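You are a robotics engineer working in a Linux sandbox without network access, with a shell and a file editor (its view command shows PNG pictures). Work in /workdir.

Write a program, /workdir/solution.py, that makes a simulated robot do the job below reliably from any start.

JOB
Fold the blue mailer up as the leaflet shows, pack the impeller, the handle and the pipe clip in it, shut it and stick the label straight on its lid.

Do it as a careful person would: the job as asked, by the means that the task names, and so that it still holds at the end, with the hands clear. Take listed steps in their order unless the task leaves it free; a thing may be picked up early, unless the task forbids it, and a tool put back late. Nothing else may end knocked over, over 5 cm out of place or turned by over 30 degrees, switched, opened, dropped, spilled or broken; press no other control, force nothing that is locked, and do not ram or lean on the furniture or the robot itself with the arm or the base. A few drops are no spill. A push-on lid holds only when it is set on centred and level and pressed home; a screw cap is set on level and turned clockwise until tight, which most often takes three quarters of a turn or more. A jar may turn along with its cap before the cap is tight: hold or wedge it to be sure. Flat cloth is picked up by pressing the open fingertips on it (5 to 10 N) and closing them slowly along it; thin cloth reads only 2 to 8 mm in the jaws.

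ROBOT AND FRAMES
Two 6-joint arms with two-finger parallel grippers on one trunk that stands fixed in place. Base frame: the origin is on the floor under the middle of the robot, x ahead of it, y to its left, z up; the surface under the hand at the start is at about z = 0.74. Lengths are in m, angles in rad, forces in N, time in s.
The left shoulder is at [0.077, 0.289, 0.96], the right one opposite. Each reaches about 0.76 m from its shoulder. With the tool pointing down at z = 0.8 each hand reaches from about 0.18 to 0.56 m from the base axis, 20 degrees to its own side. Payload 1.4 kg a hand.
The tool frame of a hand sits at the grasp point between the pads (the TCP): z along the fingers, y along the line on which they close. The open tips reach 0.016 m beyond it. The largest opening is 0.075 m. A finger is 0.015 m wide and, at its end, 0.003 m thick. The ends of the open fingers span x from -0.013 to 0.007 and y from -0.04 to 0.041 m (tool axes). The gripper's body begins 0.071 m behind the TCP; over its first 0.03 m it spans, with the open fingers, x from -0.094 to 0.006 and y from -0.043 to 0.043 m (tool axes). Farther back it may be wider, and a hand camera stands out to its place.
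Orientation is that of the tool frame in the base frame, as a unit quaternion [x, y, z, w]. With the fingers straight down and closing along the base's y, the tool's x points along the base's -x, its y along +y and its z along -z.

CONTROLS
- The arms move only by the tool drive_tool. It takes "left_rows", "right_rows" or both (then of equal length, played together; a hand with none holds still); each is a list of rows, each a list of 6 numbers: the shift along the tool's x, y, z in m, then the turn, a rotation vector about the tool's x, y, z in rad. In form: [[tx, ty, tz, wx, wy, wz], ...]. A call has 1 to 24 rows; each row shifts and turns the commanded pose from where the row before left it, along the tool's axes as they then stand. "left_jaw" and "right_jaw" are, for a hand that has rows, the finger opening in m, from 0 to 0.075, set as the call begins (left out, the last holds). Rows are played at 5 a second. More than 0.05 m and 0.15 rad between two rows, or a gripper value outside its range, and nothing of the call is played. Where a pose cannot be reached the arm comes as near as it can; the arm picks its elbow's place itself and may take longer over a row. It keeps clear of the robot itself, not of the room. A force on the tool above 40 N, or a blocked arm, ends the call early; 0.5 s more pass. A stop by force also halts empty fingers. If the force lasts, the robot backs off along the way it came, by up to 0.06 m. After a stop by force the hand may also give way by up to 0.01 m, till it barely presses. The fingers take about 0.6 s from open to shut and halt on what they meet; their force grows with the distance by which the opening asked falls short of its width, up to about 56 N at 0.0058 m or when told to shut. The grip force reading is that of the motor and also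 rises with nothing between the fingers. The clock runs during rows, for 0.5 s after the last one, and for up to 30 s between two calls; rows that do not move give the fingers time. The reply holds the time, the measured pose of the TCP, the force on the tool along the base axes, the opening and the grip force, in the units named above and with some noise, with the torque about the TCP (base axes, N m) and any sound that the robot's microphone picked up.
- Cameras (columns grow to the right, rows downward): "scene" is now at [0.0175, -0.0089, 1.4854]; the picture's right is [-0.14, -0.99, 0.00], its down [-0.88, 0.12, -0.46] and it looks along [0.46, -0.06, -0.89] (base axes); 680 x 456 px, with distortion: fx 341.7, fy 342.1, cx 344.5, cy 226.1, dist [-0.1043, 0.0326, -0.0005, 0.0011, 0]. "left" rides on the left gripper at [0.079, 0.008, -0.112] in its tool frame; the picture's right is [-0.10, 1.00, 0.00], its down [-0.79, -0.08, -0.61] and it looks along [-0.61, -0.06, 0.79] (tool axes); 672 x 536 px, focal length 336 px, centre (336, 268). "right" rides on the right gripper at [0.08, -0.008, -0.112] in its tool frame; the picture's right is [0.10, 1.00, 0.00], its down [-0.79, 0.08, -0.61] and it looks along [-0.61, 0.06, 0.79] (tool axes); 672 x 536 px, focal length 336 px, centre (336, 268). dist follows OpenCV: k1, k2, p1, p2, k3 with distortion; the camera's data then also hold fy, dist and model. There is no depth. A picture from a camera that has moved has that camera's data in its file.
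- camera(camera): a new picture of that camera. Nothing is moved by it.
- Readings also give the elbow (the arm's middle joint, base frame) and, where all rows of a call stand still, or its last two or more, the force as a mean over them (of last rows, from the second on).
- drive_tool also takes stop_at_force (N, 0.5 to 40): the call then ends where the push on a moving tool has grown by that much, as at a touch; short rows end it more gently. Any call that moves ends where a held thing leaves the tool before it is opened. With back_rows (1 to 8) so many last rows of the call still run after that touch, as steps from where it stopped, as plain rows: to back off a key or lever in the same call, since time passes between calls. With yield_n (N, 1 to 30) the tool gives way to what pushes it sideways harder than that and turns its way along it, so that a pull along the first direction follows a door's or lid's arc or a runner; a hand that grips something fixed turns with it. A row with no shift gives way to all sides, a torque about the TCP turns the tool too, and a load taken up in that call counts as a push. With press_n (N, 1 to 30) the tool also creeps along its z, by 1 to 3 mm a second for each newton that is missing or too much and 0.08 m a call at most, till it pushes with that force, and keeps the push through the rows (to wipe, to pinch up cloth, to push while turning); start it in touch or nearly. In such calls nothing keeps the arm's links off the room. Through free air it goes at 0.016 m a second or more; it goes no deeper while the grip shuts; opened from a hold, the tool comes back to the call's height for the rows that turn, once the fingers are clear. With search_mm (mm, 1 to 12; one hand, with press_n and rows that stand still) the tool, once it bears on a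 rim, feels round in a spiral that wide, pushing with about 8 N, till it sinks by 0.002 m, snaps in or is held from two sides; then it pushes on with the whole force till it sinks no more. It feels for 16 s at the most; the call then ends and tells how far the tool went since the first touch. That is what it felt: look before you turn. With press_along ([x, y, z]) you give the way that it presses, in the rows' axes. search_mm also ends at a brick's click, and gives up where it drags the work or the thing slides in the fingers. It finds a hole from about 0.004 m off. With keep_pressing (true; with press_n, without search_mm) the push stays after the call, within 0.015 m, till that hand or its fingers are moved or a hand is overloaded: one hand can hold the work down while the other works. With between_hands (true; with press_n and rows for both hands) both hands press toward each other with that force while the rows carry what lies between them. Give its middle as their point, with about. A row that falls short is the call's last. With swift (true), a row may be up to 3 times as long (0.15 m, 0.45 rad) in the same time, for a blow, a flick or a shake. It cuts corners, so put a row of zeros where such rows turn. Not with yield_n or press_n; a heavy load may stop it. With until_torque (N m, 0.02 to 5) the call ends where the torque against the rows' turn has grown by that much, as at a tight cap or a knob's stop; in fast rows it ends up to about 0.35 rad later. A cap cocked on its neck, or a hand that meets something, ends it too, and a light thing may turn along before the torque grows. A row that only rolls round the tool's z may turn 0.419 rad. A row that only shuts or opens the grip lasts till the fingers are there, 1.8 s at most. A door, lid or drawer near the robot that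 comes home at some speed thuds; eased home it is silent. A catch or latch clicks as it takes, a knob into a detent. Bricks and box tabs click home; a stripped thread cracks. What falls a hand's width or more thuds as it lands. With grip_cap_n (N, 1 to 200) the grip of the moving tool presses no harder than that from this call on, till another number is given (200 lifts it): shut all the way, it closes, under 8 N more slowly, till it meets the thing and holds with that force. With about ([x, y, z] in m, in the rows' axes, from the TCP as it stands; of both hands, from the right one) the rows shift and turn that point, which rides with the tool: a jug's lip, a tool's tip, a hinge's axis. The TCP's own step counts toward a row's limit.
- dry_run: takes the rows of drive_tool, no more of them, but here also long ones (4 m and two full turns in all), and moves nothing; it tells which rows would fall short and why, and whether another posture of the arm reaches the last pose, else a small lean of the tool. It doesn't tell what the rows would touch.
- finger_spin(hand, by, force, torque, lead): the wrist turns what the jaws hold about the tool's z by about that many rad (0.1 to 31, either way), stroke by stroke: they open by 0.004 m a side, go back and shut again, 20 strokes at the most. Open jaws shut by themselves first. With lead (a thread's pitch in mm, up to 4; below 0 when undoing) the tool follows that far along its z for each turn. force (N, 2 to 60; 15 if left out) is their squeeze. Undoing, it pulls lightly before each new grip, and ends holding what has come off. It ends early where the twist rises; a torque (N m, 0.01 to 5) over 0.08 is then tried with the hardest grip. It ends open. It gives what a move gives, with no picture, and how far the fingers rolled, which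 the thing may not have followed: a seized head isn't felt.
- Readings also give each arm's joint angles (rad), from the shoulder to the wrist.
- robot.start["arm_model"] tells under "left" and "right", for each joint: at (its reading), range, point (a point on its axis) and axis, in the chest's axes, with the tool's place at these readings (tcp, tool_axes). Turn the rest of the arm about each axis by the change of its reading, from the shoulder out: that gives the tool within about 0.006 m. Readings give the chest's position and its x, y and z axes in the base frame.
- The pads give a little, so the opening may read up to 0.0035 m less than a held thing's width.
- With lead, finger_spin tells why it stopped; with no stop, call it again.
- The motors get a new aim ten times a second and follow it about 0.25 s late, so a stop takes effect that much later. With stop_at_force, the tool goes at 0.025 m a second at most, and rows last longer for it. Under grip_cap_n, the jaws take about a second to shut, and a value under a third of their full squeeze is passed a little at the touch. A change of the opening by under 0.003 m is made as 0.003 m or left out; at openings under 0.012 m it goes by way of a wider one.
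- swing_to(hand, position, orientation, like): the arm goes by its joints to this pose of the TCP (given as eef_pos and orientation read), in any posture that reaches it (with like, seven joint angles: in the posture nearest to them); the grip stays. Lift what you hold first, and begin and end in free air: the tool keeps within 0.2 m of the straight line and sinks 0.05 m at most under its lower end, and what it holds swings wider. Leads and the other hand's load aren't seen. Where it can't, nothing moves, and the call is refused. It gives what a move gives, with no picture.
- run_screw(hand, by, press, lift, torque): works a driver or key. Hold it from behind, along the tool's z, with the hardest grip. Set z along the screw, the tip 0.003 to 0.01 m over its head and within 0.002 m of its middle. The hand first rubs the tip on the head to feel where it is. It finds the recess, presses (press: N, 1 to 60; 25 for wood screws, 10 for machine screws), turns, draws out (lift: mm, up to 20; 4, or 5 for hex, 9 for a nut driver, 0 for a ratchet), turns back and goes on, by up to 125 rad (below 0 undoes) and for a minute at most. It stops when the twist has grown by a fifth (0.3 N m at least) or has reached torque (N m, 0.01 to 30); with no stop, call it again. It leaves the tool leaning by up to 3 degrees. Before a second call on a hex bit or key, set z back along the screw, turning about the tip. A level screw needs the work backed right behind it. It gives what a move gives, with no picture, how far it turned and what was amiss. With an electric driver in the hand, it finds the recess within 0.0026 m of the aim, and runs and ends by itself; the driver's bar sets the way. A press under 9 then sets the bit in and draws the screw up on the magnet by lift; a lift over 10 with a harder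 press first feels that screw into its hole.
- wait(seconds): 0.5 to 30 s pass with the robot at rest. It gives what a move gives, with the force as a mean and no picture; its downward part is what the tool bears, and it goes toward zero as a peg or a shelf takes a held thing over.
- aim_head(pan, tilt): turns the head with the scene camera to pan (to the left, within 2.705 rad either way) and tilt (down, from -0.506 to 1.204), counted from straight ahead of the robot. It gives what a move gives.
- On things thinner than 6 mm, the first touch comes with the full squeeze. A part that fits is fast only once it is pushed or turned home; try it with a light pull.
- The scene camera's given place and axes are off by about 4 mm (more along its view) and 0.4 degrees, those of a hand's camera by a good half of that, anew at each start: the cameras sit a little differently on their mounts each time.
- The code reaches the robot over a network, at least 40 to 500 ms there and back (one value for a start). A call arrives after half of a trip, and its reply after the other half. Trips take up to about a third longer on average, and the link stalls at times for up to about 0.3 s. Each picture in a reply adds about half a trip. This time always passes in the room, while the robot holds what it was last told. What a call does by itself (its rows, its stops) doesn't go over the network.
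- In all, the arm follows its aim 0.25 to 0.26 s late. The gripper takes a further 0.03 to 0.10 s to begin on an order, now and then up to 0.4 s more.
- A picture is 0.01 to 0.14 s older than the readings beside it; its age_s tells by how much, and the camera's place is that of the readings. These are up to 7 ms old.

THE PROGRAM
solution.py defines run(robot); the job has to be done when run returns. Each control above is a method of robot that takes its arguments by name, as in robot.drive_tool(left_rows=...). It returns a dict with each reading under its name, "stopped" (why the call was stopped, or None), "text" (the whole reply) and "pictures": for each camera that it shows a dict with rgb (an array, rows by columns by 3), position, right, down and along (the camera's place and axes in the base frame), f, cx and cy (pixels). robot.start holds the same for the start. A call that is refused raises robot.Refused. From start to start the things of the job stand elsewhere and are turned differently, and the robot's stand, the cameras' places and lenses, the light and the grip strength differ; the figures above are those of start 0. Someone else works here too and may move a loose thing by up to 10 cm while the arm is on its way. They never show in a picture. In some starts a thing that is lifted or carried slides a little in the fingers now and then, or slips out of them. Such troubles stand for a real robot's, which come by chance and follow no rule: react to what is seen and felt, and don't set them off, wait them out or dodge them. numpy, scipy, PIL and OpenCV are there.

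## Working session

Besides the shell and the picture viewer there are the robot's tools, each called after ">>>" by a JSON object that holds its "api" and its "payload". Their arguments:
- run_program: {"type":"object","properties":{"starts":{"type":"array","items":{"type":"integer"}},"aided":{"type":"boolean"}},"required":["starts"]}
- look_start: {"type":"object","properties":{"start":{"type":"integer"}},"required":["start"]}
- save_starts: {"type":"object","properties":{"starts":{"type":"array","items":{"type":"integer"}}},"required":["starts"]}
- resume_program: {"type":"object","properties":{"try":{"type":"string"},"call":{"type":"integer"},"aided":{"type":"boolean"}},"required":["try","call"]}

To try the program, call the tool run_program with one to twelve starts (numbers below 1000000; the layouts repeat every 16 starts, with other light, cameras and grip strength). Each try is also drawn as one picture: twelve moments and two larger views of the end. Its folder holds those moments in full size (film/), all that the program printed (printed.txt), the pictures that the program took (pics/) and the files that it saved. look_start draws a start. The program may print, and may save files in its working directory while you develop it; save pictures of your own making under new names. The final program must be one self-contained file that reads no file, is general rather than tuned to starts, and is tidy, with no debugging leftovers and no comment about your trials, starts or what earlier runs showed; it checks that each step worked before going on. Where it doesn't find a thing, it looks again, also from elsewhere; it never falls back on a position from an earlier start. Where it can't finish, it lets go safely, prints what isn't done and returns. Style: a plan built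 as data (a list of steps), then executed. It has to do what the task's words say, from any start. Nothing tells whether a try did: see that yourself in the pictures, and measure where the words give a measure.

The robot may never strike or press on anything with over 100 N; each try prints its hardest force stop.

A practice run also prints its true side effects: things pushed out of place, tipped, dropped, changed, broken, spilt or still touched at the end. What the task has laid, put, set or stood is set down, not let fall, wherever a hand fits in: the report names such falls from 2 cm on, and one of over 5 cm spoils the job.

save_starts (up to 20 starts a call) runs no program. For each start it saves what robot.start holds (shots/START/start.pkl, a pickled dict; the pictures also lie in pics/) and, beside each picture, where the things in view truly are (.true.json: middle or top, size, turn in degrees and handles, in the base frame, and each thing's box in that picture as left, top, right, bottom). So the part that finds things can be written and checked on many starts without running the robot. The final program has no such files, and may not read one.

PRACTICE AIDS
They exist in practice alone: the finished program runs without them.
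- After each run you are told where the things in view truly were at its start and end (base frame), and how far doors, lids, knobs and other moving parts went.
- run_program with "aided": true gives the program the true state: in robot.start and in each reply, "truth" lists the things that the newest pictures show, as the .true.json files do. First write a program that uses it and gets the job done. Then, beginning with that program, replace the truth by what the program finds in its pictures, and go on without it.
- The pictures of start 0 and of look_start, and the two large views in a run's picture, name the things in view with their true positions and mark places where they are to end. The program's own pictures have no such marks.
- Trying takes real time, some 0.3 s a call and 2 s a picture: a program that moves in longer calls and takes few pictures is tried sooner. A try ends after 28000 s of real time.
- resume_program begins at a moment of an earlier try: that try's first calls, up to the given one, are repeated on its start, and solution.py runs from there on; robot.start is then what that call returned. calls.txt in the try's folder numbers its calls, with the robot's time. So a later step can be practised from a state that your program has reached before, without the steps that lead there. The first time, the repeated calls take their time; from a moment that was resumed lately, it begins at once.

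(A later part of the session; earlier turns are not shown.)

```bash
cd /workdir/src; wc -l *.py x/*.py; cat h_shut.py
```

```text
    91 a_geom.py
   174 b_arm.py
    94 c_model.py
   388 d_track.py
   174 d_xfind.py
   187 e_rig.py
   517 f_fold.py
   206 g_parts.py
   186 g_shove.py
   153 h_shut.py
   166 i_label.py
   166 j_plan.py
     9 mk.py
    82 mock.py
    16 rect.py
    19 sh.py
   111 z_dev.py
     1 x/all.py
     0 x/com.py
    26 x/l1.py
    81 x/l2.py
     8 x/l3.py
     1 x/look.py
     7 x/p1.py
     7 x/p2.py
    29 x/s1.py
     1 x/t.py
    58 x/x1.py
    36 x/x2.py
    25 x/x3.py
     1 x/x4.py
    23 x/x5.py
    38 x/x6.py
     8 x/x7.py
    15 x/x8.py
  3104 total
# ---------------------------------------------------------------- shutting

SHUTTING_PLACE = 0.41, 0.02, 30


def grip_wall(rig, hand):
    """Hold the box by the front end of a side wall."""
    def place(up):
        return rig.spot(hand, -25 - up / 4, 85, 49 + up, 0, 42, -1)

    arm = rig.arms[hand]
    rig.move(hand, [beside(rig, hand, place(90), 0, 40, 0), place(50)], jaw=36, settle=1)
    rig.look(hand)
    rig.move(hand, [place(30), place(0)], step=10, settle=2)
    rig.move(hand, place(0), jaw=7, rest=5)
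    rig.show("wall gripped", hand)
    if arm.jaw < 8 * MM or arm.squeeze < 10:
        raise Trouble(f"the {hand} hand has missed the side wall")
    bear_down(rig, hand, 6)
    rig.mailer.shaken(2, 1)
    rig.look(hand)
    rig.mailer.ride(hand)


def fold_tuck(rig, hand):
    """Swing the tuck flap level in a pinch."""
    s = SIGN[hand]
    grip = pose(np.array([270, s * 48, 0]) * MM, about("y", 90) @ aim(hand, 90, 55))

    def place(tuck, lid, back=0):
        return rig.mailer.posed("tuck", tuck, lid) @ grip @ pose((0, 0, -back * MM))

    def now(back):
        return place(rig.mailer.angle("tuck"), rig.mailer.angle("lid"), back)

    if rig.mailer.angle("tuck") > 35:
        return
    rig.move(hand, [now(110), now(55)], jaw=40, settle=1)
    rig.look(hand)
    rig.move(hand, now(0), step=10, settle=1)
    rig.move(hand, now(0), jaw=0, rest=5)
    rig.move(hand, [place(a, -a / 20) for a in range(10, 101, 9)], force=-UP, swing=5)
    rig.call("camera", camera=hand); rig.show("level", hand)
    rig.wait(5)
    rig.move(hand, [place(a, -2) for a in (85, 70, 55)], swing=5)
    rig.move(hand, place(55, -2), jaw=30, rest=3)
    rig.move(hand, place(55, -2, 70), step=12)
    rig.move(hand, rig.spot(hand, 0, 170, 200, 45, 20, 20))
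    rig.mailer.expect("lid", 0, 6)
    kept = rig.measure("tuck", settles(96), -5, 115, hand, "scene")
    if kept is not None and kept < 35:
        raise Trouble("the tuck flap hasn't taken its fold")


def fold_wing(rig, hand):
    """Swing a lid wing under the tuck flap, until it rests square to the lid."""
    def attitude(b):
        return np.interp(b, [30, 110], [0, -25]), np.interp(b, [30, 110], [14, 0]), 66

    arc = Arc(rig, hand, hand + " wing", 171, SIGN[hand] * 125, 6, attitude)
    top, kept = 156, rig.mailer.angle(arc.name)
    if kept > 88.5:
        return
    for _ in range(4):
        start = min(60, kept - 18)
        rig.move(hand, [beside(rig, hand, arc.place(start), 0, out, up) for out, up in ((70, 40), (48, 12))], jaw=0, settle=1)
        rig.look(hand)
        rig.move(hand, arc.place(start), step=10, settle=1)
        reached = arc.follow(start, top)
        rig.wait(6)
        arc.back_to(reached, 65)
        rig.move(hand, [arc.place(50, 30), rig.spot(hand, -10, 125, 215, 90, 5, -15)])
        rig.mailer.shaken(2, 1)
        rig.mailer.expect("lid", rig.mailer.angle("lid"), 5)
        kept = rig.measure(arc.name, settles(reached), -12, 110, hand, "scene")
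        if kept is None:
            kept = settles(reached)
        if kept > 88.5:
            return
        top = min(168, reached + (91.5 - kept) / 0.7) if kept > 60 else top
    raise Trouble(f"the {arc.name} springs back to {kept:.0f} degrees")


def roof(rig, lid, tuck):
    """The fingertips' places on the tuck flap and on the lid, with these two creases at these angles."""
    return (carry(rig.mailer.posed("tuck", tuck, lid), np.array([278, 0, -1.5]) * MM),
            carry(rig.mailer.posed("lid", lid), np.array([186, 0, -1.5]) * MM))


def is_shut(rig):
    return rig.mailer.angle("lid") > 85


def shut_lid(rig, hand):
    """With a finger on the lid and one on the tuck flap, fold the flap under and lead it in behind the front wall."""
    arm, shift = rig.arms[hand], np.zeros(3)

    def place(tip, pitch, beside):
        return pose(tip + rig.along(cos(pitch), 0, sin(pitch)) * beside * MM,
                    rig.mailer.frame[:3, :3] @ aim(hand, 90, 25, -pitch))

    def astride_roof(lid, tuck, jaw=None):
        near, far = roof(rig, lid, tuck)
        span = np.linalg.norm(far - near)
        jaw = jaw or span / MM
        return place(near, max(-24, np.arcsin((far - near)[2] / span) / DEG), jaw / 2), jaw

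    def lead(target, jaw, force):
        rig.move(hand, pose(shift) @ target, step=5, swing=4, jaw=jaw, force=-force * UP)
        shift[:] = np.clip(shift + 0.5 * (target - arm.tip)[:3, 3], -0.012, 0.012)

    def see(lid, tuck):
        rig.mailer.shaken(6, 2)
        rig.mailer.expect("lid", lid, 5)
        rig.mailer.expect("tuck", tuck, 7)
        rig.mailer.update(rig.picture(hand))
        rig.show(f"roof {lid} {tuck} seen {rig.mailer.angle('lid'):.0f} {rig.mailer.angle('tuck'):.0f}+-{rig.mailer.doubt('tuck'):.1f} {shift*1e3}", hand)
        return rig.mailer.angle("tuck")

    def start():
        return astride_roof(rig.mailer.angle("lid"), rig.mailer.angle("tuck"), 72)[0]

    if is_shut(rig):
        return
    rig.move(hand, [beside(rig, hand, start(), 0, 60, 50), raised(start(), 35)], jaw=72, settle=1)
    rig.look(hand)
    rig.move(hand, raised(start(), 8), settle=2)
    low = max(18, rig.mailer.angle("lid"))
    for lid, tuck in np.linspace((rig.mailer.angle("lid"), rig.mailer.angle("tuck")), (low, 100), 5)[1:]:
        lead(*astride_roof(lid, tuck, 72), tuck / 40)
        rig.call("camera", camera=hand); rig.show(f"lead {lid:.0f} {tuck:.0f} {shift*1e3}", hand)
    for tuck in (104, 114, 125):
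        lead(*astride_roof(low, tuck), 2.5)
        rig.call("camera", camera=hand); rig.show(f"close {tuck} {shift*1e3}", hand)
    way = [(lid, *astride_roof(lid, 125)) for lid in (27, 36, 44, 51, 58, 64) if lid > low]
    down = [(place(roof(rig, lid, 90)[1], pitch, -jaw / 2), jaw) for lid, pitch, jaw in
            ((68, 18, 46), (73, 8, 60), (80, 5, 74), (87, 5, 74), (94, 5, 74), (94, 5, 74))]
    jaw = way[0][2]
    for lid, target, _ in way:
        lead(target, jaw, 2)
        if lid < 50 and see(lid, 125) < 118:
            jaw -= 5
    for target, jaw in down:
        lead(target, jaw, 3.5)
        rig.call("camera", camera=hand); rig.show(f"down {shift*1e3}", hand)
    rig.wait(8)
    rig.move(hand, [raised(arm.tip, 20), raised(arm.tip, 90)], step=8)
    see(89, 90)
    park(rig, hand)
    rig.find_again(0.02, 8)
    rig.show(f"shut {rig.mailer.angle('lid'):.0f} {rig.mailer.angle('tuck'):.0f}")
    if not is_shut(rig):
        raise Trouble("the lid doesn't stay shut")
```

```bash
cd /workdir/src; cat j_plan.py; cat i_label.py
```

```text
# ---------------------------------------------------------------- the plan

def find_mailer(rig):
    """Search the flat blank all over the table."""
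    for pan in (0, -0.25, 0.25):
        rig.call("aim_head", pan=pan, tilt=1.08)
        fit = rig.mailer.relocate(rig.picture("scene"), np.arange(0.22, 0.66, 0.06), np.arange(-0.32, 0.2, 0.06), range(0, 360, 30))
        if fit > 0.85 and rig.mailer.update(rig.picture("scene"))[1].sum() > 100:
            return
    raise Trouble("the mailer is nowhere to be seen")


def find_label(rig):
    """Look for the label with the head's camera, then with the right hand's from several places."""
    if rig.label.search(rig.picture("scene"), (0.38, -0.38), 0.23):
        return
    for x, y in ((0.36, -0.42), (0.36, -0.28), (0.26, -0.36)):
        rig.travel("right", pose((x, y, 0.98), aim("right", 0, 0)), jaw=75)
        if rig.label.search(rig.picture("right"), (x + 0.1, y), (0.2, 0.16)):
            return park(rig, "right")
    raise Trouble("the label is nowhere to be seen")


def look_round(rig):
    for hand in HANDS:
        park(rig, hand)
    find_mailer(rig)
    find_label(rig)
    for part in rig.parts.values():
        find_part(rig, part)
    rig.show(f"found {rig.label.score:.2f} {[round(float(p.score),2) for p in rig.parts.values()]}")


def step_back(rig):
    for hand in HANDS:
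        park(rig, hand)
    rig.look("scene")
    rig.show("back")


def left_of_feeder(rig, least, gap):
    """The nearest y, from least on, that is a gap left of the feeder."""
    corners = np.c_[oblong(OVERHANG, OVERHANG + 120, 60), np.zeros(4)] * MM
    return max(least, carry(rig.label.pose, corners)[:, 1].max() + gap)


def lay_out(rig):
    """Square the flat blank to the robot, near enough for both hands."""
    if rig.mailer.angle("back") < 12:
        shove(rig, 0.325, left_of_feeder(rig, 0.02, 0.26), 0)


def move_on(rig):
    """Make room in front of the blank."""
    if rig.mailer.angle("front") < 40:
        shove(rig, 0.42, left_of_feeder(rig, 0.075, 0.26), 0, (14, 4))


def fetch(rig):
    """Bring the mailer back if it has strayed from its place: by its front wall, if that stands free."""
    if rig.home is None or rig.is_home(28, 9):
        return
    if rig.mailer.angle("front") < 40 or rig.mailer.angle("lid") > 45:
        return shove(rig, *rig.home, (18, 6))
    hand = "left" if rig.mailer.x[1] + rig.home[1] > 0.2 else "right"
    park(rig, OTHER[hand])
    rig.travel(hand, rig.spot(hand, -70, 150, 170, 80, 15, 10), jaw=40)
    hold_front(rig, hand)
    carry_box(rig, hand, *rig.home)
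    let_front_go(rig, hand)
    park(rig, hand)


def make_way(rig):
    """Make room for the right hand between the blank and the feeder."""
    carry_box(rig, "left", 0.41, min(0.23, left_of_feeder(rig, 0.2, 0.385)))


PLAN = [
    ("finding the things", [(look_round,)]),
    *[(f"putting the {name} aside", [(clear_away, name)]) for name in HANDLING],
    ("raising the back wall", [
        (step_back,), (lay_out,), (prise_wing, "left"), (lift_back, "left"), (raise_back, "left")]),
    ("flattening the lid's wing", [(flatten_wing, "left")]),
    ("folding the left side wall", [
        (step_back,), (move_on,), (raise_front, "right"), (hold_front, "right"), (right_back, "left"),
        (fold_ear, "left", "back"), (fold_ear, "left", "front"), (right_back, "left"),
        (curl_wall, "left", 137, 18), (wipe_wall, "left"), (lock_wall, "left")]),
    ("folding the right side wall", [
        (hold_wall, "left"), (let_front_go, "right"), (make_way,),
        (fold_ear, "right", "back"), (fold_ear, "right", "front"),
        (curl_wall, "right", 90, 15), (wipe_wall, "right"), (lock_wall, "right")]),
    ("setting the box ready", [
        (let_wall_go, "right"), (park, "right"), (hold_wall, "left"), (carry_box, "left", 0.425, 0.06),
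        (let_wall_go, "left"), (step_back,)]),
    *[(f"packing the {name}", [(pack, name)]) for name in HANDLING],
    ("folding the tuck flap and the right wing", [
        (fetch,), (grip_wall, "left"), (fold_tuck, "right"), (fold_wing, "right"), (let_wall_go, "left")]),
    ("folding the left wing", [
        (grip_wall, "right"), (fold_wing, "left"), (park, "left"), (carry_box, "right", *SHUTTING_PLACE), (let_wall_go, "right")]),
    ("shutting the lid", [(park, "right"), (shut_lid, "left")]),
    ("laying the label on the lid", [(take_label,), (lay_label,)]),
    ("pressing the label down", [(press_label,)]),
]
TRIES = 4


# ---------------------------------------------------------------- carrying it out

def withdraw(rig, hand):
    """Put back the part that a hand holds, open it and draw it out the way its fingers point."""
    arm = rig.arms[hand]
    if hand == "left" and rig.taken_from is not None and arm.jaw > 5 * MM:
        height = max(90, (arm.tip[2, 3] - TABLE) / MM)
        rig.move(hand, [pose((*place[:2, 3], TABLE + height * MM), place[:3, :3]) for place in (arm.tip, rig.taken_from)])
        set_down(rig, rig.taken_from)
    if arm.tip[2, 3] < 1.0 and not (hand == "right" and rig.pinch):
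        rig.move(hand, arm.tip, jaw=np.clip(arm.jaw / MM + 10, 25, 75), grip_cap_n=200, rest=4)
        rig.move(hand, arm.goal @ pose((0, 0, -0.07)), step=10)
        rig.move(hand, pose((*arm.goal[:2, 3], max(0.97, arm.goal[2, 3])), arm.goal[:3, :3]))


def stand_clear(rig):
    """Let go safely and take both hands out of the way, the one that holds the mailer last."""
    hands = sorted(HANDS, key=lambda hand: hand == rig.mailer.holder)
    rig.mailer.ride(None)
    for action, hand in product((withdraw, park), hands):
        with suppress(Trouble):
            action(rig, hand)
    rig.taken_from = None


def take_stock(rig):
    """See afresh where the mailer is and how its panels stand."""
    mailer = rig.mailer
    for name in CREASES:
        if name not in mailer.settled:
            mailer.expect(name, settles(mailer.angle(name)) if mailer.angle(name) > 100 else mailer.angle(name), 6)
    rig.find_again(0.06, 15)
    for hand in rig.free_hands if mailer.angle("back") > 12 else ():
        with suppress(Trouble):
            rig.travel(hand, rig.spot(hand, -20, 170, 215, 80, 5, -15), jaw=75)
            rig.look(hand)
            park(rig, hand)
    rig.show("stock "+" ".join(f"{short(n)}{mailer.angle(n):.0f}/{rig.fresh.get(n,'?')}" for n in CREASES))


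def carry_out(rig, plan):
    """Do the stages in turn. After a trouble, let go, look and take the stage up again."""
    for done, (purpose, steps) in enumerate(plan):
        for attempt in range(TRIES):
            try:
                if attempt and done:
                    take_stock(rig)
                    fetch(rig)
                for step, *arguments in steps:
                    step(rig, *arguments)
                break
            except Trouble as trouble:
                print(f"Trouble in {purpose}: {trouble}.")
                stand_clear(rig)
        else:
            return print("Not done: " + "; ".join(purpose for purpose, _ in plan[done:]) + ".")
    print("The mailer is folded, packed, shut and labelled.")


# ---------------------------------------------------------------- the label

LIP = 30.3
LABEL_HOME = pose(np.array([-42.5, -17, LID_TOP]) * MM)
FAR_EDGE = np.array([LABEL_LONG * MM, 0, 0])


class Pinch:
    """The right hand's hold on a front corner of the label: which corner, and how the hand comes to it."""

    def __init__(self, corner, skew, flip, rise):
        self.corner, self.rise = corner, rise
        self.reach = min(18, 24 * cos(rise))
        self.jaw = min(75, 2 * (self.reach * sin(rise) + 8) / cos(rise))
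        self.on_lip = pose((-self.reach * MM, corner * 42 * MM, 0), about("z", skew) @ about("y", 90) @ about("z", 90 * flip))

    def place(self, label, rise, back=0):
        """The fingertips' pose with the label's lip bent up by rise degrees."""
        return label @ pose((LIP * MM, 0, 0), about("y", rise)) @ self.on_lip @ pose((0, 0, -back * MM))

    def peel(self, label):
        """The way that prises the corner up and draws the label off sideways."""
        hinge = np.array([0, self.corner * 30 * MM, 0])
        return [self.place(label @ pose(np.array([0, -self.corner * inward, up]) * MM)
                           @ pivot(hinge, (self.corner * roll * DEG, 0, 0)), self.rise)
                for inward, up, roll in ((0, 2, 20), (6, 20, 20), (15, 45, 10), (20, 80, 0))]

    def hull(self, tip):
        """Corners round the held label, however it droops."""
        lip = tip @ inverse(self.on_lip)
        corners = np.c_[oblong(-LIP - 5, LABEL_LONG - LIP + 5, LABEL_WIDE / 2 + 8), np.zeros(4)] * MM
        return np.vstack([carry(lip @ pose(axes=about("y", bend)), corners) for bend in (-25, 25)])

    def lay(self, home, slope, rise, up=0):
        """The fingertips' pose with the label's far edge at its place, and the label sloping up from it."""
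        return self.place(raised(home, up) @ pivot(FAR_EDGE, (0, slope * DEG, 0)), rise - slope)


def plan_pinch(rig, home):
    """The pinch, and the lip's rise on the lid, that leave the right arm most room at both ends."""
    label, options = rig.label.pose, []
    for corner, skew, flip in product((1, -1), (0, -15, 15, -30, 30, -45), (-1, 1)):
        ends = [[], []]
        for rise in (30, 45, 60):
            pinch = Pinch(corner, skew, flip, rise)
            path = [pinch.place(label, rise, 25), pinch.place(label, rise), *pinch.peel(label)]
            room = rig.room("right", path, pinch.jaw, partial(to_feeder, rig))[-1]
            ends[0].append((min(room, 0.012) - rise * 1e-4, rise, pinch))
            path = [pinch.lay(home, rise, rise, 40), pinch.lay(home, 16, rise), pinch.lay(home, 16, rise) @ pose((0, 0, -0.045))]
            ends[1].append((min(rig.room("right", path, 14)[-1], 0.012) - rise * 1e-4, rise))
        (first, _, pinch), (second, rise) = max(ends[0]), max(ends[1])
        options.append((min(first, second) - abs(skew) * 5e-5 - 0.001 * (corner < 0), len(options), pinch, rise))
    room, _, pinch, rise = max(options)
    if room < -0.012:
        raise Trouble("the right hand can't reach the label")
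    rig.show(f"pinch {room*1e3:.1f} corner {pinch.corner} rise {pinch.rise} {rise} z {pinch.on_lip[:3,2]*10} x {pinch.on_lip[:3,0]*10}")
    pinch.last_rise = rise
    return pinch


def see_label(rig, hand):
    """The label's pose on its feeder, as the hand's camera sees it."""
    found, share = fit_sheet(rig.picture(hand), rig.label.pose, LABEL, (12, 12, 10, 3, 3, 4))
    rig.show(f"  label {share:.2f} {(inverse(rig.label.pose)@found)[:3,3]*1e3} {turn_of(inverse(rig.label.pose)@found)/DEG}")
    if share < 0.55:
        raise Trouble("the label isn't where it was")
    rig.label.pose = found
    return found


def label_miss(rig, hand, slope):
    """How the label's far edge lies off its place on the lid, as a level move in the base frame; or None."""
    view = rig.picture(hand)
    rig.mailer.fit(view)
    meant = rig.mailer.frame @ LABEL_HOME @ pose(FAR_EDGE)
    tilted = meant @ pose(axes=about("y", slope))
    found, share = fit_sheet(view, tilted, oblong(-LABEL_LONG, 0, LABEL_WIDE / 2), (7, 7, 2, 4, 1 + slope / 5, 4))
    across = found[:3, 1]
    level = pose((*found[:2, 3], meant[2, 3]), turn(UP * np.arctan2(-across[0], across[1])))
    rig.show(f"  miss {share:.2f} {(inverse(meant)@found)[:3,3]*1e3} {turn_of(inverse(meant)@level)[2]/DEG:.1f} {turn_of(inverse(meant)@found)/DEG} {rig.lab()}")
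    return level @ inverse(meant) if share > 0.4 else None


def take_label(rig):
    """Pinch a corner of the label's lip and peel the label off its feeder."""
    hand, arm = "right", rig.arms["right"]
    if rig.pinch or "lid" in rig.mailer.laden:
        return
    step_back(rig)
    fetch(rig)
    find_label(rig)
    pinch, label = plan_pinch(rig, rig.mailer.frame @ LABEL_HOME), rig.label.pose
    rig.travel(hand, pinch.peel(label)[-1], jaw=pinch.jaw)
    label = see_label(rig, hand)
    rig.move(hand, [raised(pinch.place(label, pinch.rise, 25), 25), pinch.place(label, pinch.rise, 25)], step=12, settle=1)
    label = see_label(rig, hand)
    rig.move(hand, pinch.place(label, pinch.rise), step=6, settle=2)
    rig.call("camera", camera=hand)
    rig.move(hand, arm.goal, jaw=0, rest=6)
    path = pinch.peel(label)
    for target, pull in zip(path, (3, 3, 1, 0)):
        rig.move(hand, target, step=4, swing=4, force=pull * UP, loaded=True)
        rig.call("camera", camera=hand); rig.show(f"peel {(arm.tip-target)[:3,3]*1e3} {rig.lab()}", hand)
    rig.pinch = pinch


def lay_label(rig):
    """Set the label's far edge on the lid, trim its place under the other hand's camera, and lay it down."""
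    hand, other, arm, pinch = "right", "left", rig.arms["right"], rig.pinch
    if not pinch:
        return
    rise = pinch.last_rise
    rig.travel(hand, pinch.lay(rig.mailer.frame @ LABEL_HOME, rise + 12, rise, 45), loaded=True)
    rig.look(hand, pinch.hull(arm.tip))
    home = rig.mailer.frame @ LABEL_HOME
    rig.move(hand, [pinch.lay(home, rise + 12, rise, 8), pinch.lay(home, 30, rise, 2)], step=10, settle=1, loaded=True)
    rig.travel(other, rig.at(24, 28, LID_TOP + 60, aim(other, 95, 25)), jaw=0)
    for _ in range(4):
        miss = label_miss(rig, other, 28)
        if miss is None and rig.label.search(rig.picture("scene"), rig.label.pose[:2, 3], 0.1):
            rig.pinch = None
            raise Trouble("the label has stayed on its feeder")
        if miss is None or np.all(np.less(off_by(miss @ home, home), (2, 1))):
            break
        home = inverse(miss) @ pose((arm.tip - arm.goal)[:3, 3] * (1, 1, 0)) @ home
        rig.move(hand, pinch.lay(home, 30, rise, 2), step=4, swing=2, settle=2, loaded=True)
    rig.move(hand, [pinch.lay(home, slope, rise) for slope in (23, 16)], step=3, settle=1, loaded=True)
    label_miss(rig, other, 14)
    hold(rig, other, 28, -20 + pinch.corner * 25, (95, 25, 0), 12, LID_TOP, over=30)
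    rig.pinch = None
    rig.mailer.laden.add("lid")
    rig.move(hand, pose(arm.tip[:3, 3], arm.goal[:3, :3]), jaw=12, rest=4)
    rig.move(hand, [arm.goal @ pose((0, 0, -back * MM)) for back in (15, 45)], step=4, force=[-3 * arm.goal[:3, 2], (0, 0, 0)])
    rig.call("camera", camera=hand); rig.show(f"out {rig.lab()}", hand, other)
    let_go(rig, other, 60)
    park(rig, other)
    park(rig, hand)


def press_label(rig):
    """Dab the label down all over with the open fingertips, from the far edge to the lip."""
    hand = "left"
    rig.travel(hand, rig.at(0, 15, LID_TOP + 70, aim(hand, 95, 25)), jaw=75)
    miss = label_miss(rig, hand, 0)
    if miss is None:
        raise Trouble("the label doesn't show on the lid")
    label = inverse(rig.mailer.frame) @ miss @ rig.mailer.frame @ LABEL_HOME

    def dab(x, y, up):
        return rig.mailer.frame @ label @ pose(np.array([x, y, up]) * MM, aim(hand, 30, 20))

    rig.move(hand, dab(76, 0, 50), jaw=38, settle=1)
    rig.mailer.fit(rig.picture(hand))
    for x, y in product((76, 45, 15), (20, 0, -20)):
        rig.move(hand, dab(x, y, 14), step=12, settle=1)
        rig.move(hand, [dab(x, y, 2), dab(x, y, 0), dab(x, y, 0)], step=4, force=np.outer((0, 4, 8), -UP), rest=4)
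        rig.show(f"dab", hand)
        rig.move(hand, dab(x, y, 14), step=6)
    rig.move(hand, rig.at(0, 15, LID_TOP + 70, aim(hand, 95, 25)), jaw=75)
    rig.mailer.shaken(3, 1.5)
    miss = label_miss(rig, hand, 0)
    park(rig, hand)
    if miss is None or np.any(np.greater(off_by(miss @ rig.mailer.frame, rig.mailer.frame), (15, 5))):
        raise Trouble("the label doesn't lie straight on the lid")
```

```bash
cd /workdir/src; cat e_rig.py; cat a_geom.py
```

```text
# ---------------------------------------------------------------- the robot

class Rig:
    """The robot's controls in terms of true fingertip poses, and what is known of the scene."""

    def __init__(self, robot):
        self.robot = robot
        self.arms = {hand: Arm(hand, robot.start) for hand in HANDS}
        self.mailer = Tracker(self.arms)
        self.parts, self.label = make_parts(), make_label()
        self.clicks = 0
        self.home = self.taken_from = self.pinch = None

    def call(self, control, **arguments):
        try:
            reply = getattr(self.robot, control)(**arguments)
        except self.robot.Refused as refusal:
            raise Trouble(f"{control} was refused: {refusal}") from None
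        self.clicks += sum(line.count("click") for line in reply["text"].split("\n") if line.startswith("heard"))
        if "left_joint angles" in reply:
            for arm in self.arms.values():
                arm.read(reply)
            self.mailer.follow_holder()
        return reply

    def wait(self, seconds):
        self.call("wait", seconds=float(seconds))

    @property
    def free_hands(self):
        return ("left",) if self.pinch else HANDS

    def picture(self, camera, *hulls):
        view = View(camera, self.call("camera", camera=camera)["pictures"][camera])
        self.mailer.prepare(view, *hulls)
        return view

    def look(self, camera, *hulls):
        """Fit the mailer to a new picture, but for the hulls. Where that surprises, make sure that nobody has moved it."""
        mailer, view = self.mailer, self.picture(camera, *hulls)
        kept, frame = (mailer.x.copy(), mailer.cov.copy()), mailer.frame
        centre = carry(inverse(view.pose), frame[:3, 3])
        _, match = mailer.update(view)
        jump = np.linalg.norm(carry(view.pose, centre) - mailer.frame[:3, 3])
        self.odd=(jump,mailer.agreement(view),match.sum(),len(match))
        if not mailer.holder and (jump > 0.025 or mailer.agreement(view) < 0.8 or match.sum() < 0.45 * len(match)):
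            mailer.x, mailer.cov = kept
            self.find_again(0.06, 15)
            if off_by(frame, mailer.frame)[0] > 20:
                raise Trouble("the mailer has been moved")
            mailer.update(view)

    def find_again(self, reach, swing):
        """Search the mailer round the place where it should be, so many metres and degrees either way."""
        x, y, yaw = (self.mailer.x[PLACE] + np.outer((-1, 0, 1), (reach, reach, swing * DEG))).T
        if self.mailer.relocate(self.picture("scene"), x, y, yaw / DEG) < 0.8:
            raise Trouble("the mailer isn't where it should be")

    def measure(self, name, likely, low, high, *cameras):
        """A crease's angle in degrees, from the first of the cameras that sees its panel well."""
        self.mailer.expect(name, likely, 10)
        for camera in cameras:
            if self.mailer.find(self.picture(camera), name, low, high) >= 8 and self.mailer.doubt(name) < 2:
                return self.mailer.angle(name)
        return None

    def is_home(self, mm, degrees):
        """Whether the mailer stands that near the place to which it was last taken."""
        x, y, yaw = self.home
        return np.all(np.less(off_by(self.mailer.frame, pose((x, y, TABLE), about("z", yaw))), (mm, degrees)))

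    def spot(self, hand, x, y, z, *attitude):
        """A pose in the mailer's frame, with y counted toward the hand's own side."""
        return self.at(x, SIGN[hand] * y, z, aim(hand, *attitude))

    def at(self, x, y, z, axes):
        """A pose given in the mailer's frame, in millimetres."""
        return self.mailer.frame @ pose(np.array([x, y, z]) * MM, axes)

    def along(self, x, y, z):
        return self.mailer.frame[:3, :3] @ np.array([x, y, z], float)

    def where(self, hand):
        """The fingertips in the mailer's frame, in millimetres."""
        return carry(inverse(self.mailer.frame), self.arms[hand].tip[:3, 3]) / MM

    def room(self, hand, path, jaw, *obstacles):
        """How much room (m) the arm has along a path, to its joints' ends, the robot and the obstacles.

        Each obstacle gives its distances from points while the hand is at the k-th pose.
        Returns the least room up to each pose."""
        arm, other, q, least, out = self.arms[hand], self.arms[OTHER[hand]], None, 0.03, []
        theirs, their_radii = other.balls(other.wanted, other.jaw)
        for k, target in enumerate(path):
            q = arm.posture(target, q)
            if q is None:
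                break
            middles, radii = arm.balls(q, jaw * MM)
            plinth = np.linalg.norm(np.maximum(middles[:, ::2] - PLINTH, 0), axis=1) - 0.012
            gaps = [plinth, (cdist(middles, theirs) - their_radii).min(1) - 0.012, middles[:, 2] - TABLE + 0.01]
            gaps += [obstacle(middles, k) for obstacle in obstacles]
            least = min(least, np.min(gaps - radii), np.abs(arm.limits.T - q).min() / 10 - 0.006)
            out.append(least)
            if least < 0:
                break
        return np.array(out + [-1] * (len(path) - len(out)))

    def travel(self, hand, target, **options):
        """Go to a pose by the joints."""
        arm = self.arms[hand]
        q = arm.posture(target)
        if q is None:
            raise Trouble(f"the {hand} hand can't reach {np.round(target[:3, 3], 3).tolist()}")
        steps = np.linspace(arm.wanted, q, 2 + int(np.abs(q - arm.wanted).max() / 0.1))[1:]
        self.move(hand, [arm.chain(k + arm.offset)[0] @ TIP for k in steps], step=60, swing=12, **options)

    def play(self, commands, rest, options):
        """Send joint commands to the arms as rows, followed by rest rows that stand still."""
        rows = {hand: [] for hand in commands}
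        for k in range(max(map(len, commands.values())) + rest):
            ends = {hand: (self.arms[hand].sent, qs[min(k, len(qs) - 1)]) for hand, qs in commands.items()}
            steps = [self.arms[hand].step(*ends[hand]) for hand in ends]
            n = 1 + int(max(max(np.linalg.norm(s[:3]) / 0.045, np.linalg.norm(s[3:]) / 0.135) for s in steps))
            for hand, (a, b) in ends.items():
                qs = np.linspace(a, b, n + 1)
                rows[hand] += [self.arms[hand].step(*pair).tolist() for pair in zip(qs, qs[1:])]
                self.arms[hand].sent = b
        for k in range(0, len(rows[hand]), 24):
            reply = self.call("drive_tool", **{hand + "_rows": rows[hand][k:k + 24] for hand in rows}, **options)
            if reply["stopped"]:
                for hand in rows:
                    self.arms[hand].resync()
                if len(rows) == 1:
                    idle = self.arms[OTHER[hand]]
                    kept, idle.sent = idle.sent, idle.q.copy()
                    self.play({idle.hand: [kept]}, 1, {})
                kind = Slipped if "left the tool" in reply["text"] else Trouble
                raise kind(f"the move was cut short: {reply['stopped']}")
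            if "out of reach" in reply["text"]:
                for hand in rows:
                    self.rebase(hand)
                short = max(map(float, re.findall(r"short by ([\d.]+) m", reply["text"])), default=0)
                if short > 0.015 or k + 24 < len(rows[hand]):
                    raise Trouble("a pose is out of reach")

    def rebase(self, hand):
        """Give the arm its command anew as a pose, so that no error of the rows before lives on."""
        arm = self.arms[hand]
        arm.resync()
        tool = arm.chain(arm.q)[0]
        with suppress(Trouble):
            self.call("swing_to", hand=hand, position=tool[:3, 3].tolist(), like=np.insert(arm.q, 2, 0).tolist(),
                      orientation=Rotation.from_matrix(tool[:3, :3]).as_quat().tolist())

    def move(self, hand, targets, force=(0, 0, 0), step=25, swing=6, jaw=None, settle=0, rest=2, contact=TIP,
             loaded=False, **options):
        """Take the fingertips through the targets, step mm and swing degrees a row.

        force is the push of the fingertips (one, or one for each target); settle is how often a
        remaining miss is corrected. Unless the hand is loaded, card that leaves the fingers is no trouble."""
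        arm = self.arms[hand]
        targets = targets if isinstance(targets, list) else [targets]
        path, forces = [arm.goal], []
        for target, push in zip(targets, np.broadcast_to(force, (len(targets), 3))):
            piece = between(path[-1], target, step * MM, swing * DEG)
            path += piece
            forces += [push] * len(piece)
        if jaw is not None:
            options[hand + "_jaw"] = jaw * MM
        before, path = arm.q, path[1:]
        for again in (True, True, True, False):
            try:
                self.play({hand: arm.commands(path, forces, contact)}, rest, options)
                break
            except Slipped:
                if loaded or not again:
                    raise
                k = np.argmin([np.linalg.norm((place - arm.tip)[:3, 3]) for place in path])
                path, forces = path[k:], forces[k:]
        for _ in range(settle):
            if np.linalg.norm((arm.tip - path[-1])[:3, 3]) < 0.9 * MM:
                break
            arm.learn(before)
            before = arm.q
            self.play({hand: arm.commands(path[-1:], forces[-1:])}, 1, {})


"""Fold the blue mailer, pack the three parts, shut it and stick the label on its lid."""
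import re
from contextlib import suppress
from functools import partial
from itertools import product

import cv2
import numpy as np
from scipy.ndimage import map_coordinates
from scipy.spatial.distance import cdist
from scipy.spatial.transform import Rotation

DEG = np.pi / 180
MM = 0.001
TABLE = 0.74
UP = np.array([0, 0, 1.0])
HANDS = ("left", "right")
SIGN = {"left": 1, "right": -1}
OTHER = {"left": "right", "right": "left"}


class Trouble(Exception):
    """A step did not go as it should."""


class Slipped(Trouble):
    """Something left the fingers during a move."""


# ---------------------------------------------------------------- poses

def turn(vector):
    return cv2.Rodrigues(np.array(vector, float))[0]


def turn_of(matrix):
    return Rotation.from_matrix(matrix[:3, :3]).as_rotvec()


def about(axis, degrees):
    return turn(np.eye(3)["xyz".index(axis)] * degrees * DEG)


def pose(place=(0, 0, 0), axes=np.eye(3)):
    out = np.eye(4)
    out[:3, :3], out[:3, 3] = axes, place
    return out


def inverse(m):
    return pose(-m[:3, :3].T @ m[:3, 3], m[:3, :3].T)


def carry(m, points):
    return points @ m[:3, :3].T + m[:3, 3]


def pivot(point, vector):
    return pose(point, turn(vector)) @ pose(-point)


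def aim(hand, heading=0, lean=0, side=0):
    """Tool axes, mirrored for the left hand. At zero the fingers point down and close along y.

    heading turns the hand inward, lean points the fingers along the heading, side points them
    across it (inward at heading 0). Degrees."""
    s = -SIGN[hand]
    return about("z", s * heading) @ about("x", s * side) @ about("y", -lean) @ np.diag([-1.0, 1, -1])


def between(a, b, step, swing):
    """Poses from a (left out) to b, at most step metres and swing radians apart."""
    shift, spin = b[:3, 3] - a[:3, 3], turn_of(a[:3, :3].T @ b[:3, :3])
    n = int(max(1, np.ceil(np.linalg.norm(shift) / step), np.ceil(np.linalg.norm(spin) / swing)))
    return [pose(a[:3, 3] + shift * k / n, a[:3, :3] @ turn(spin * k / n)) for k in range(1, n + 1)]


def off_by(a, b):
    """How far two poses are apart over the table, in millimetres and degrees."""
    change = inverse(b) @ a
    return np.linalg.norm(change[:2, 3]) / MM, abs(turn_of(change)[2]) / DEG


def sin(degrees):
    return np.sin(degrees * DEG)


def cos(degrees):
    return np.cos(degrees * DEG)
```

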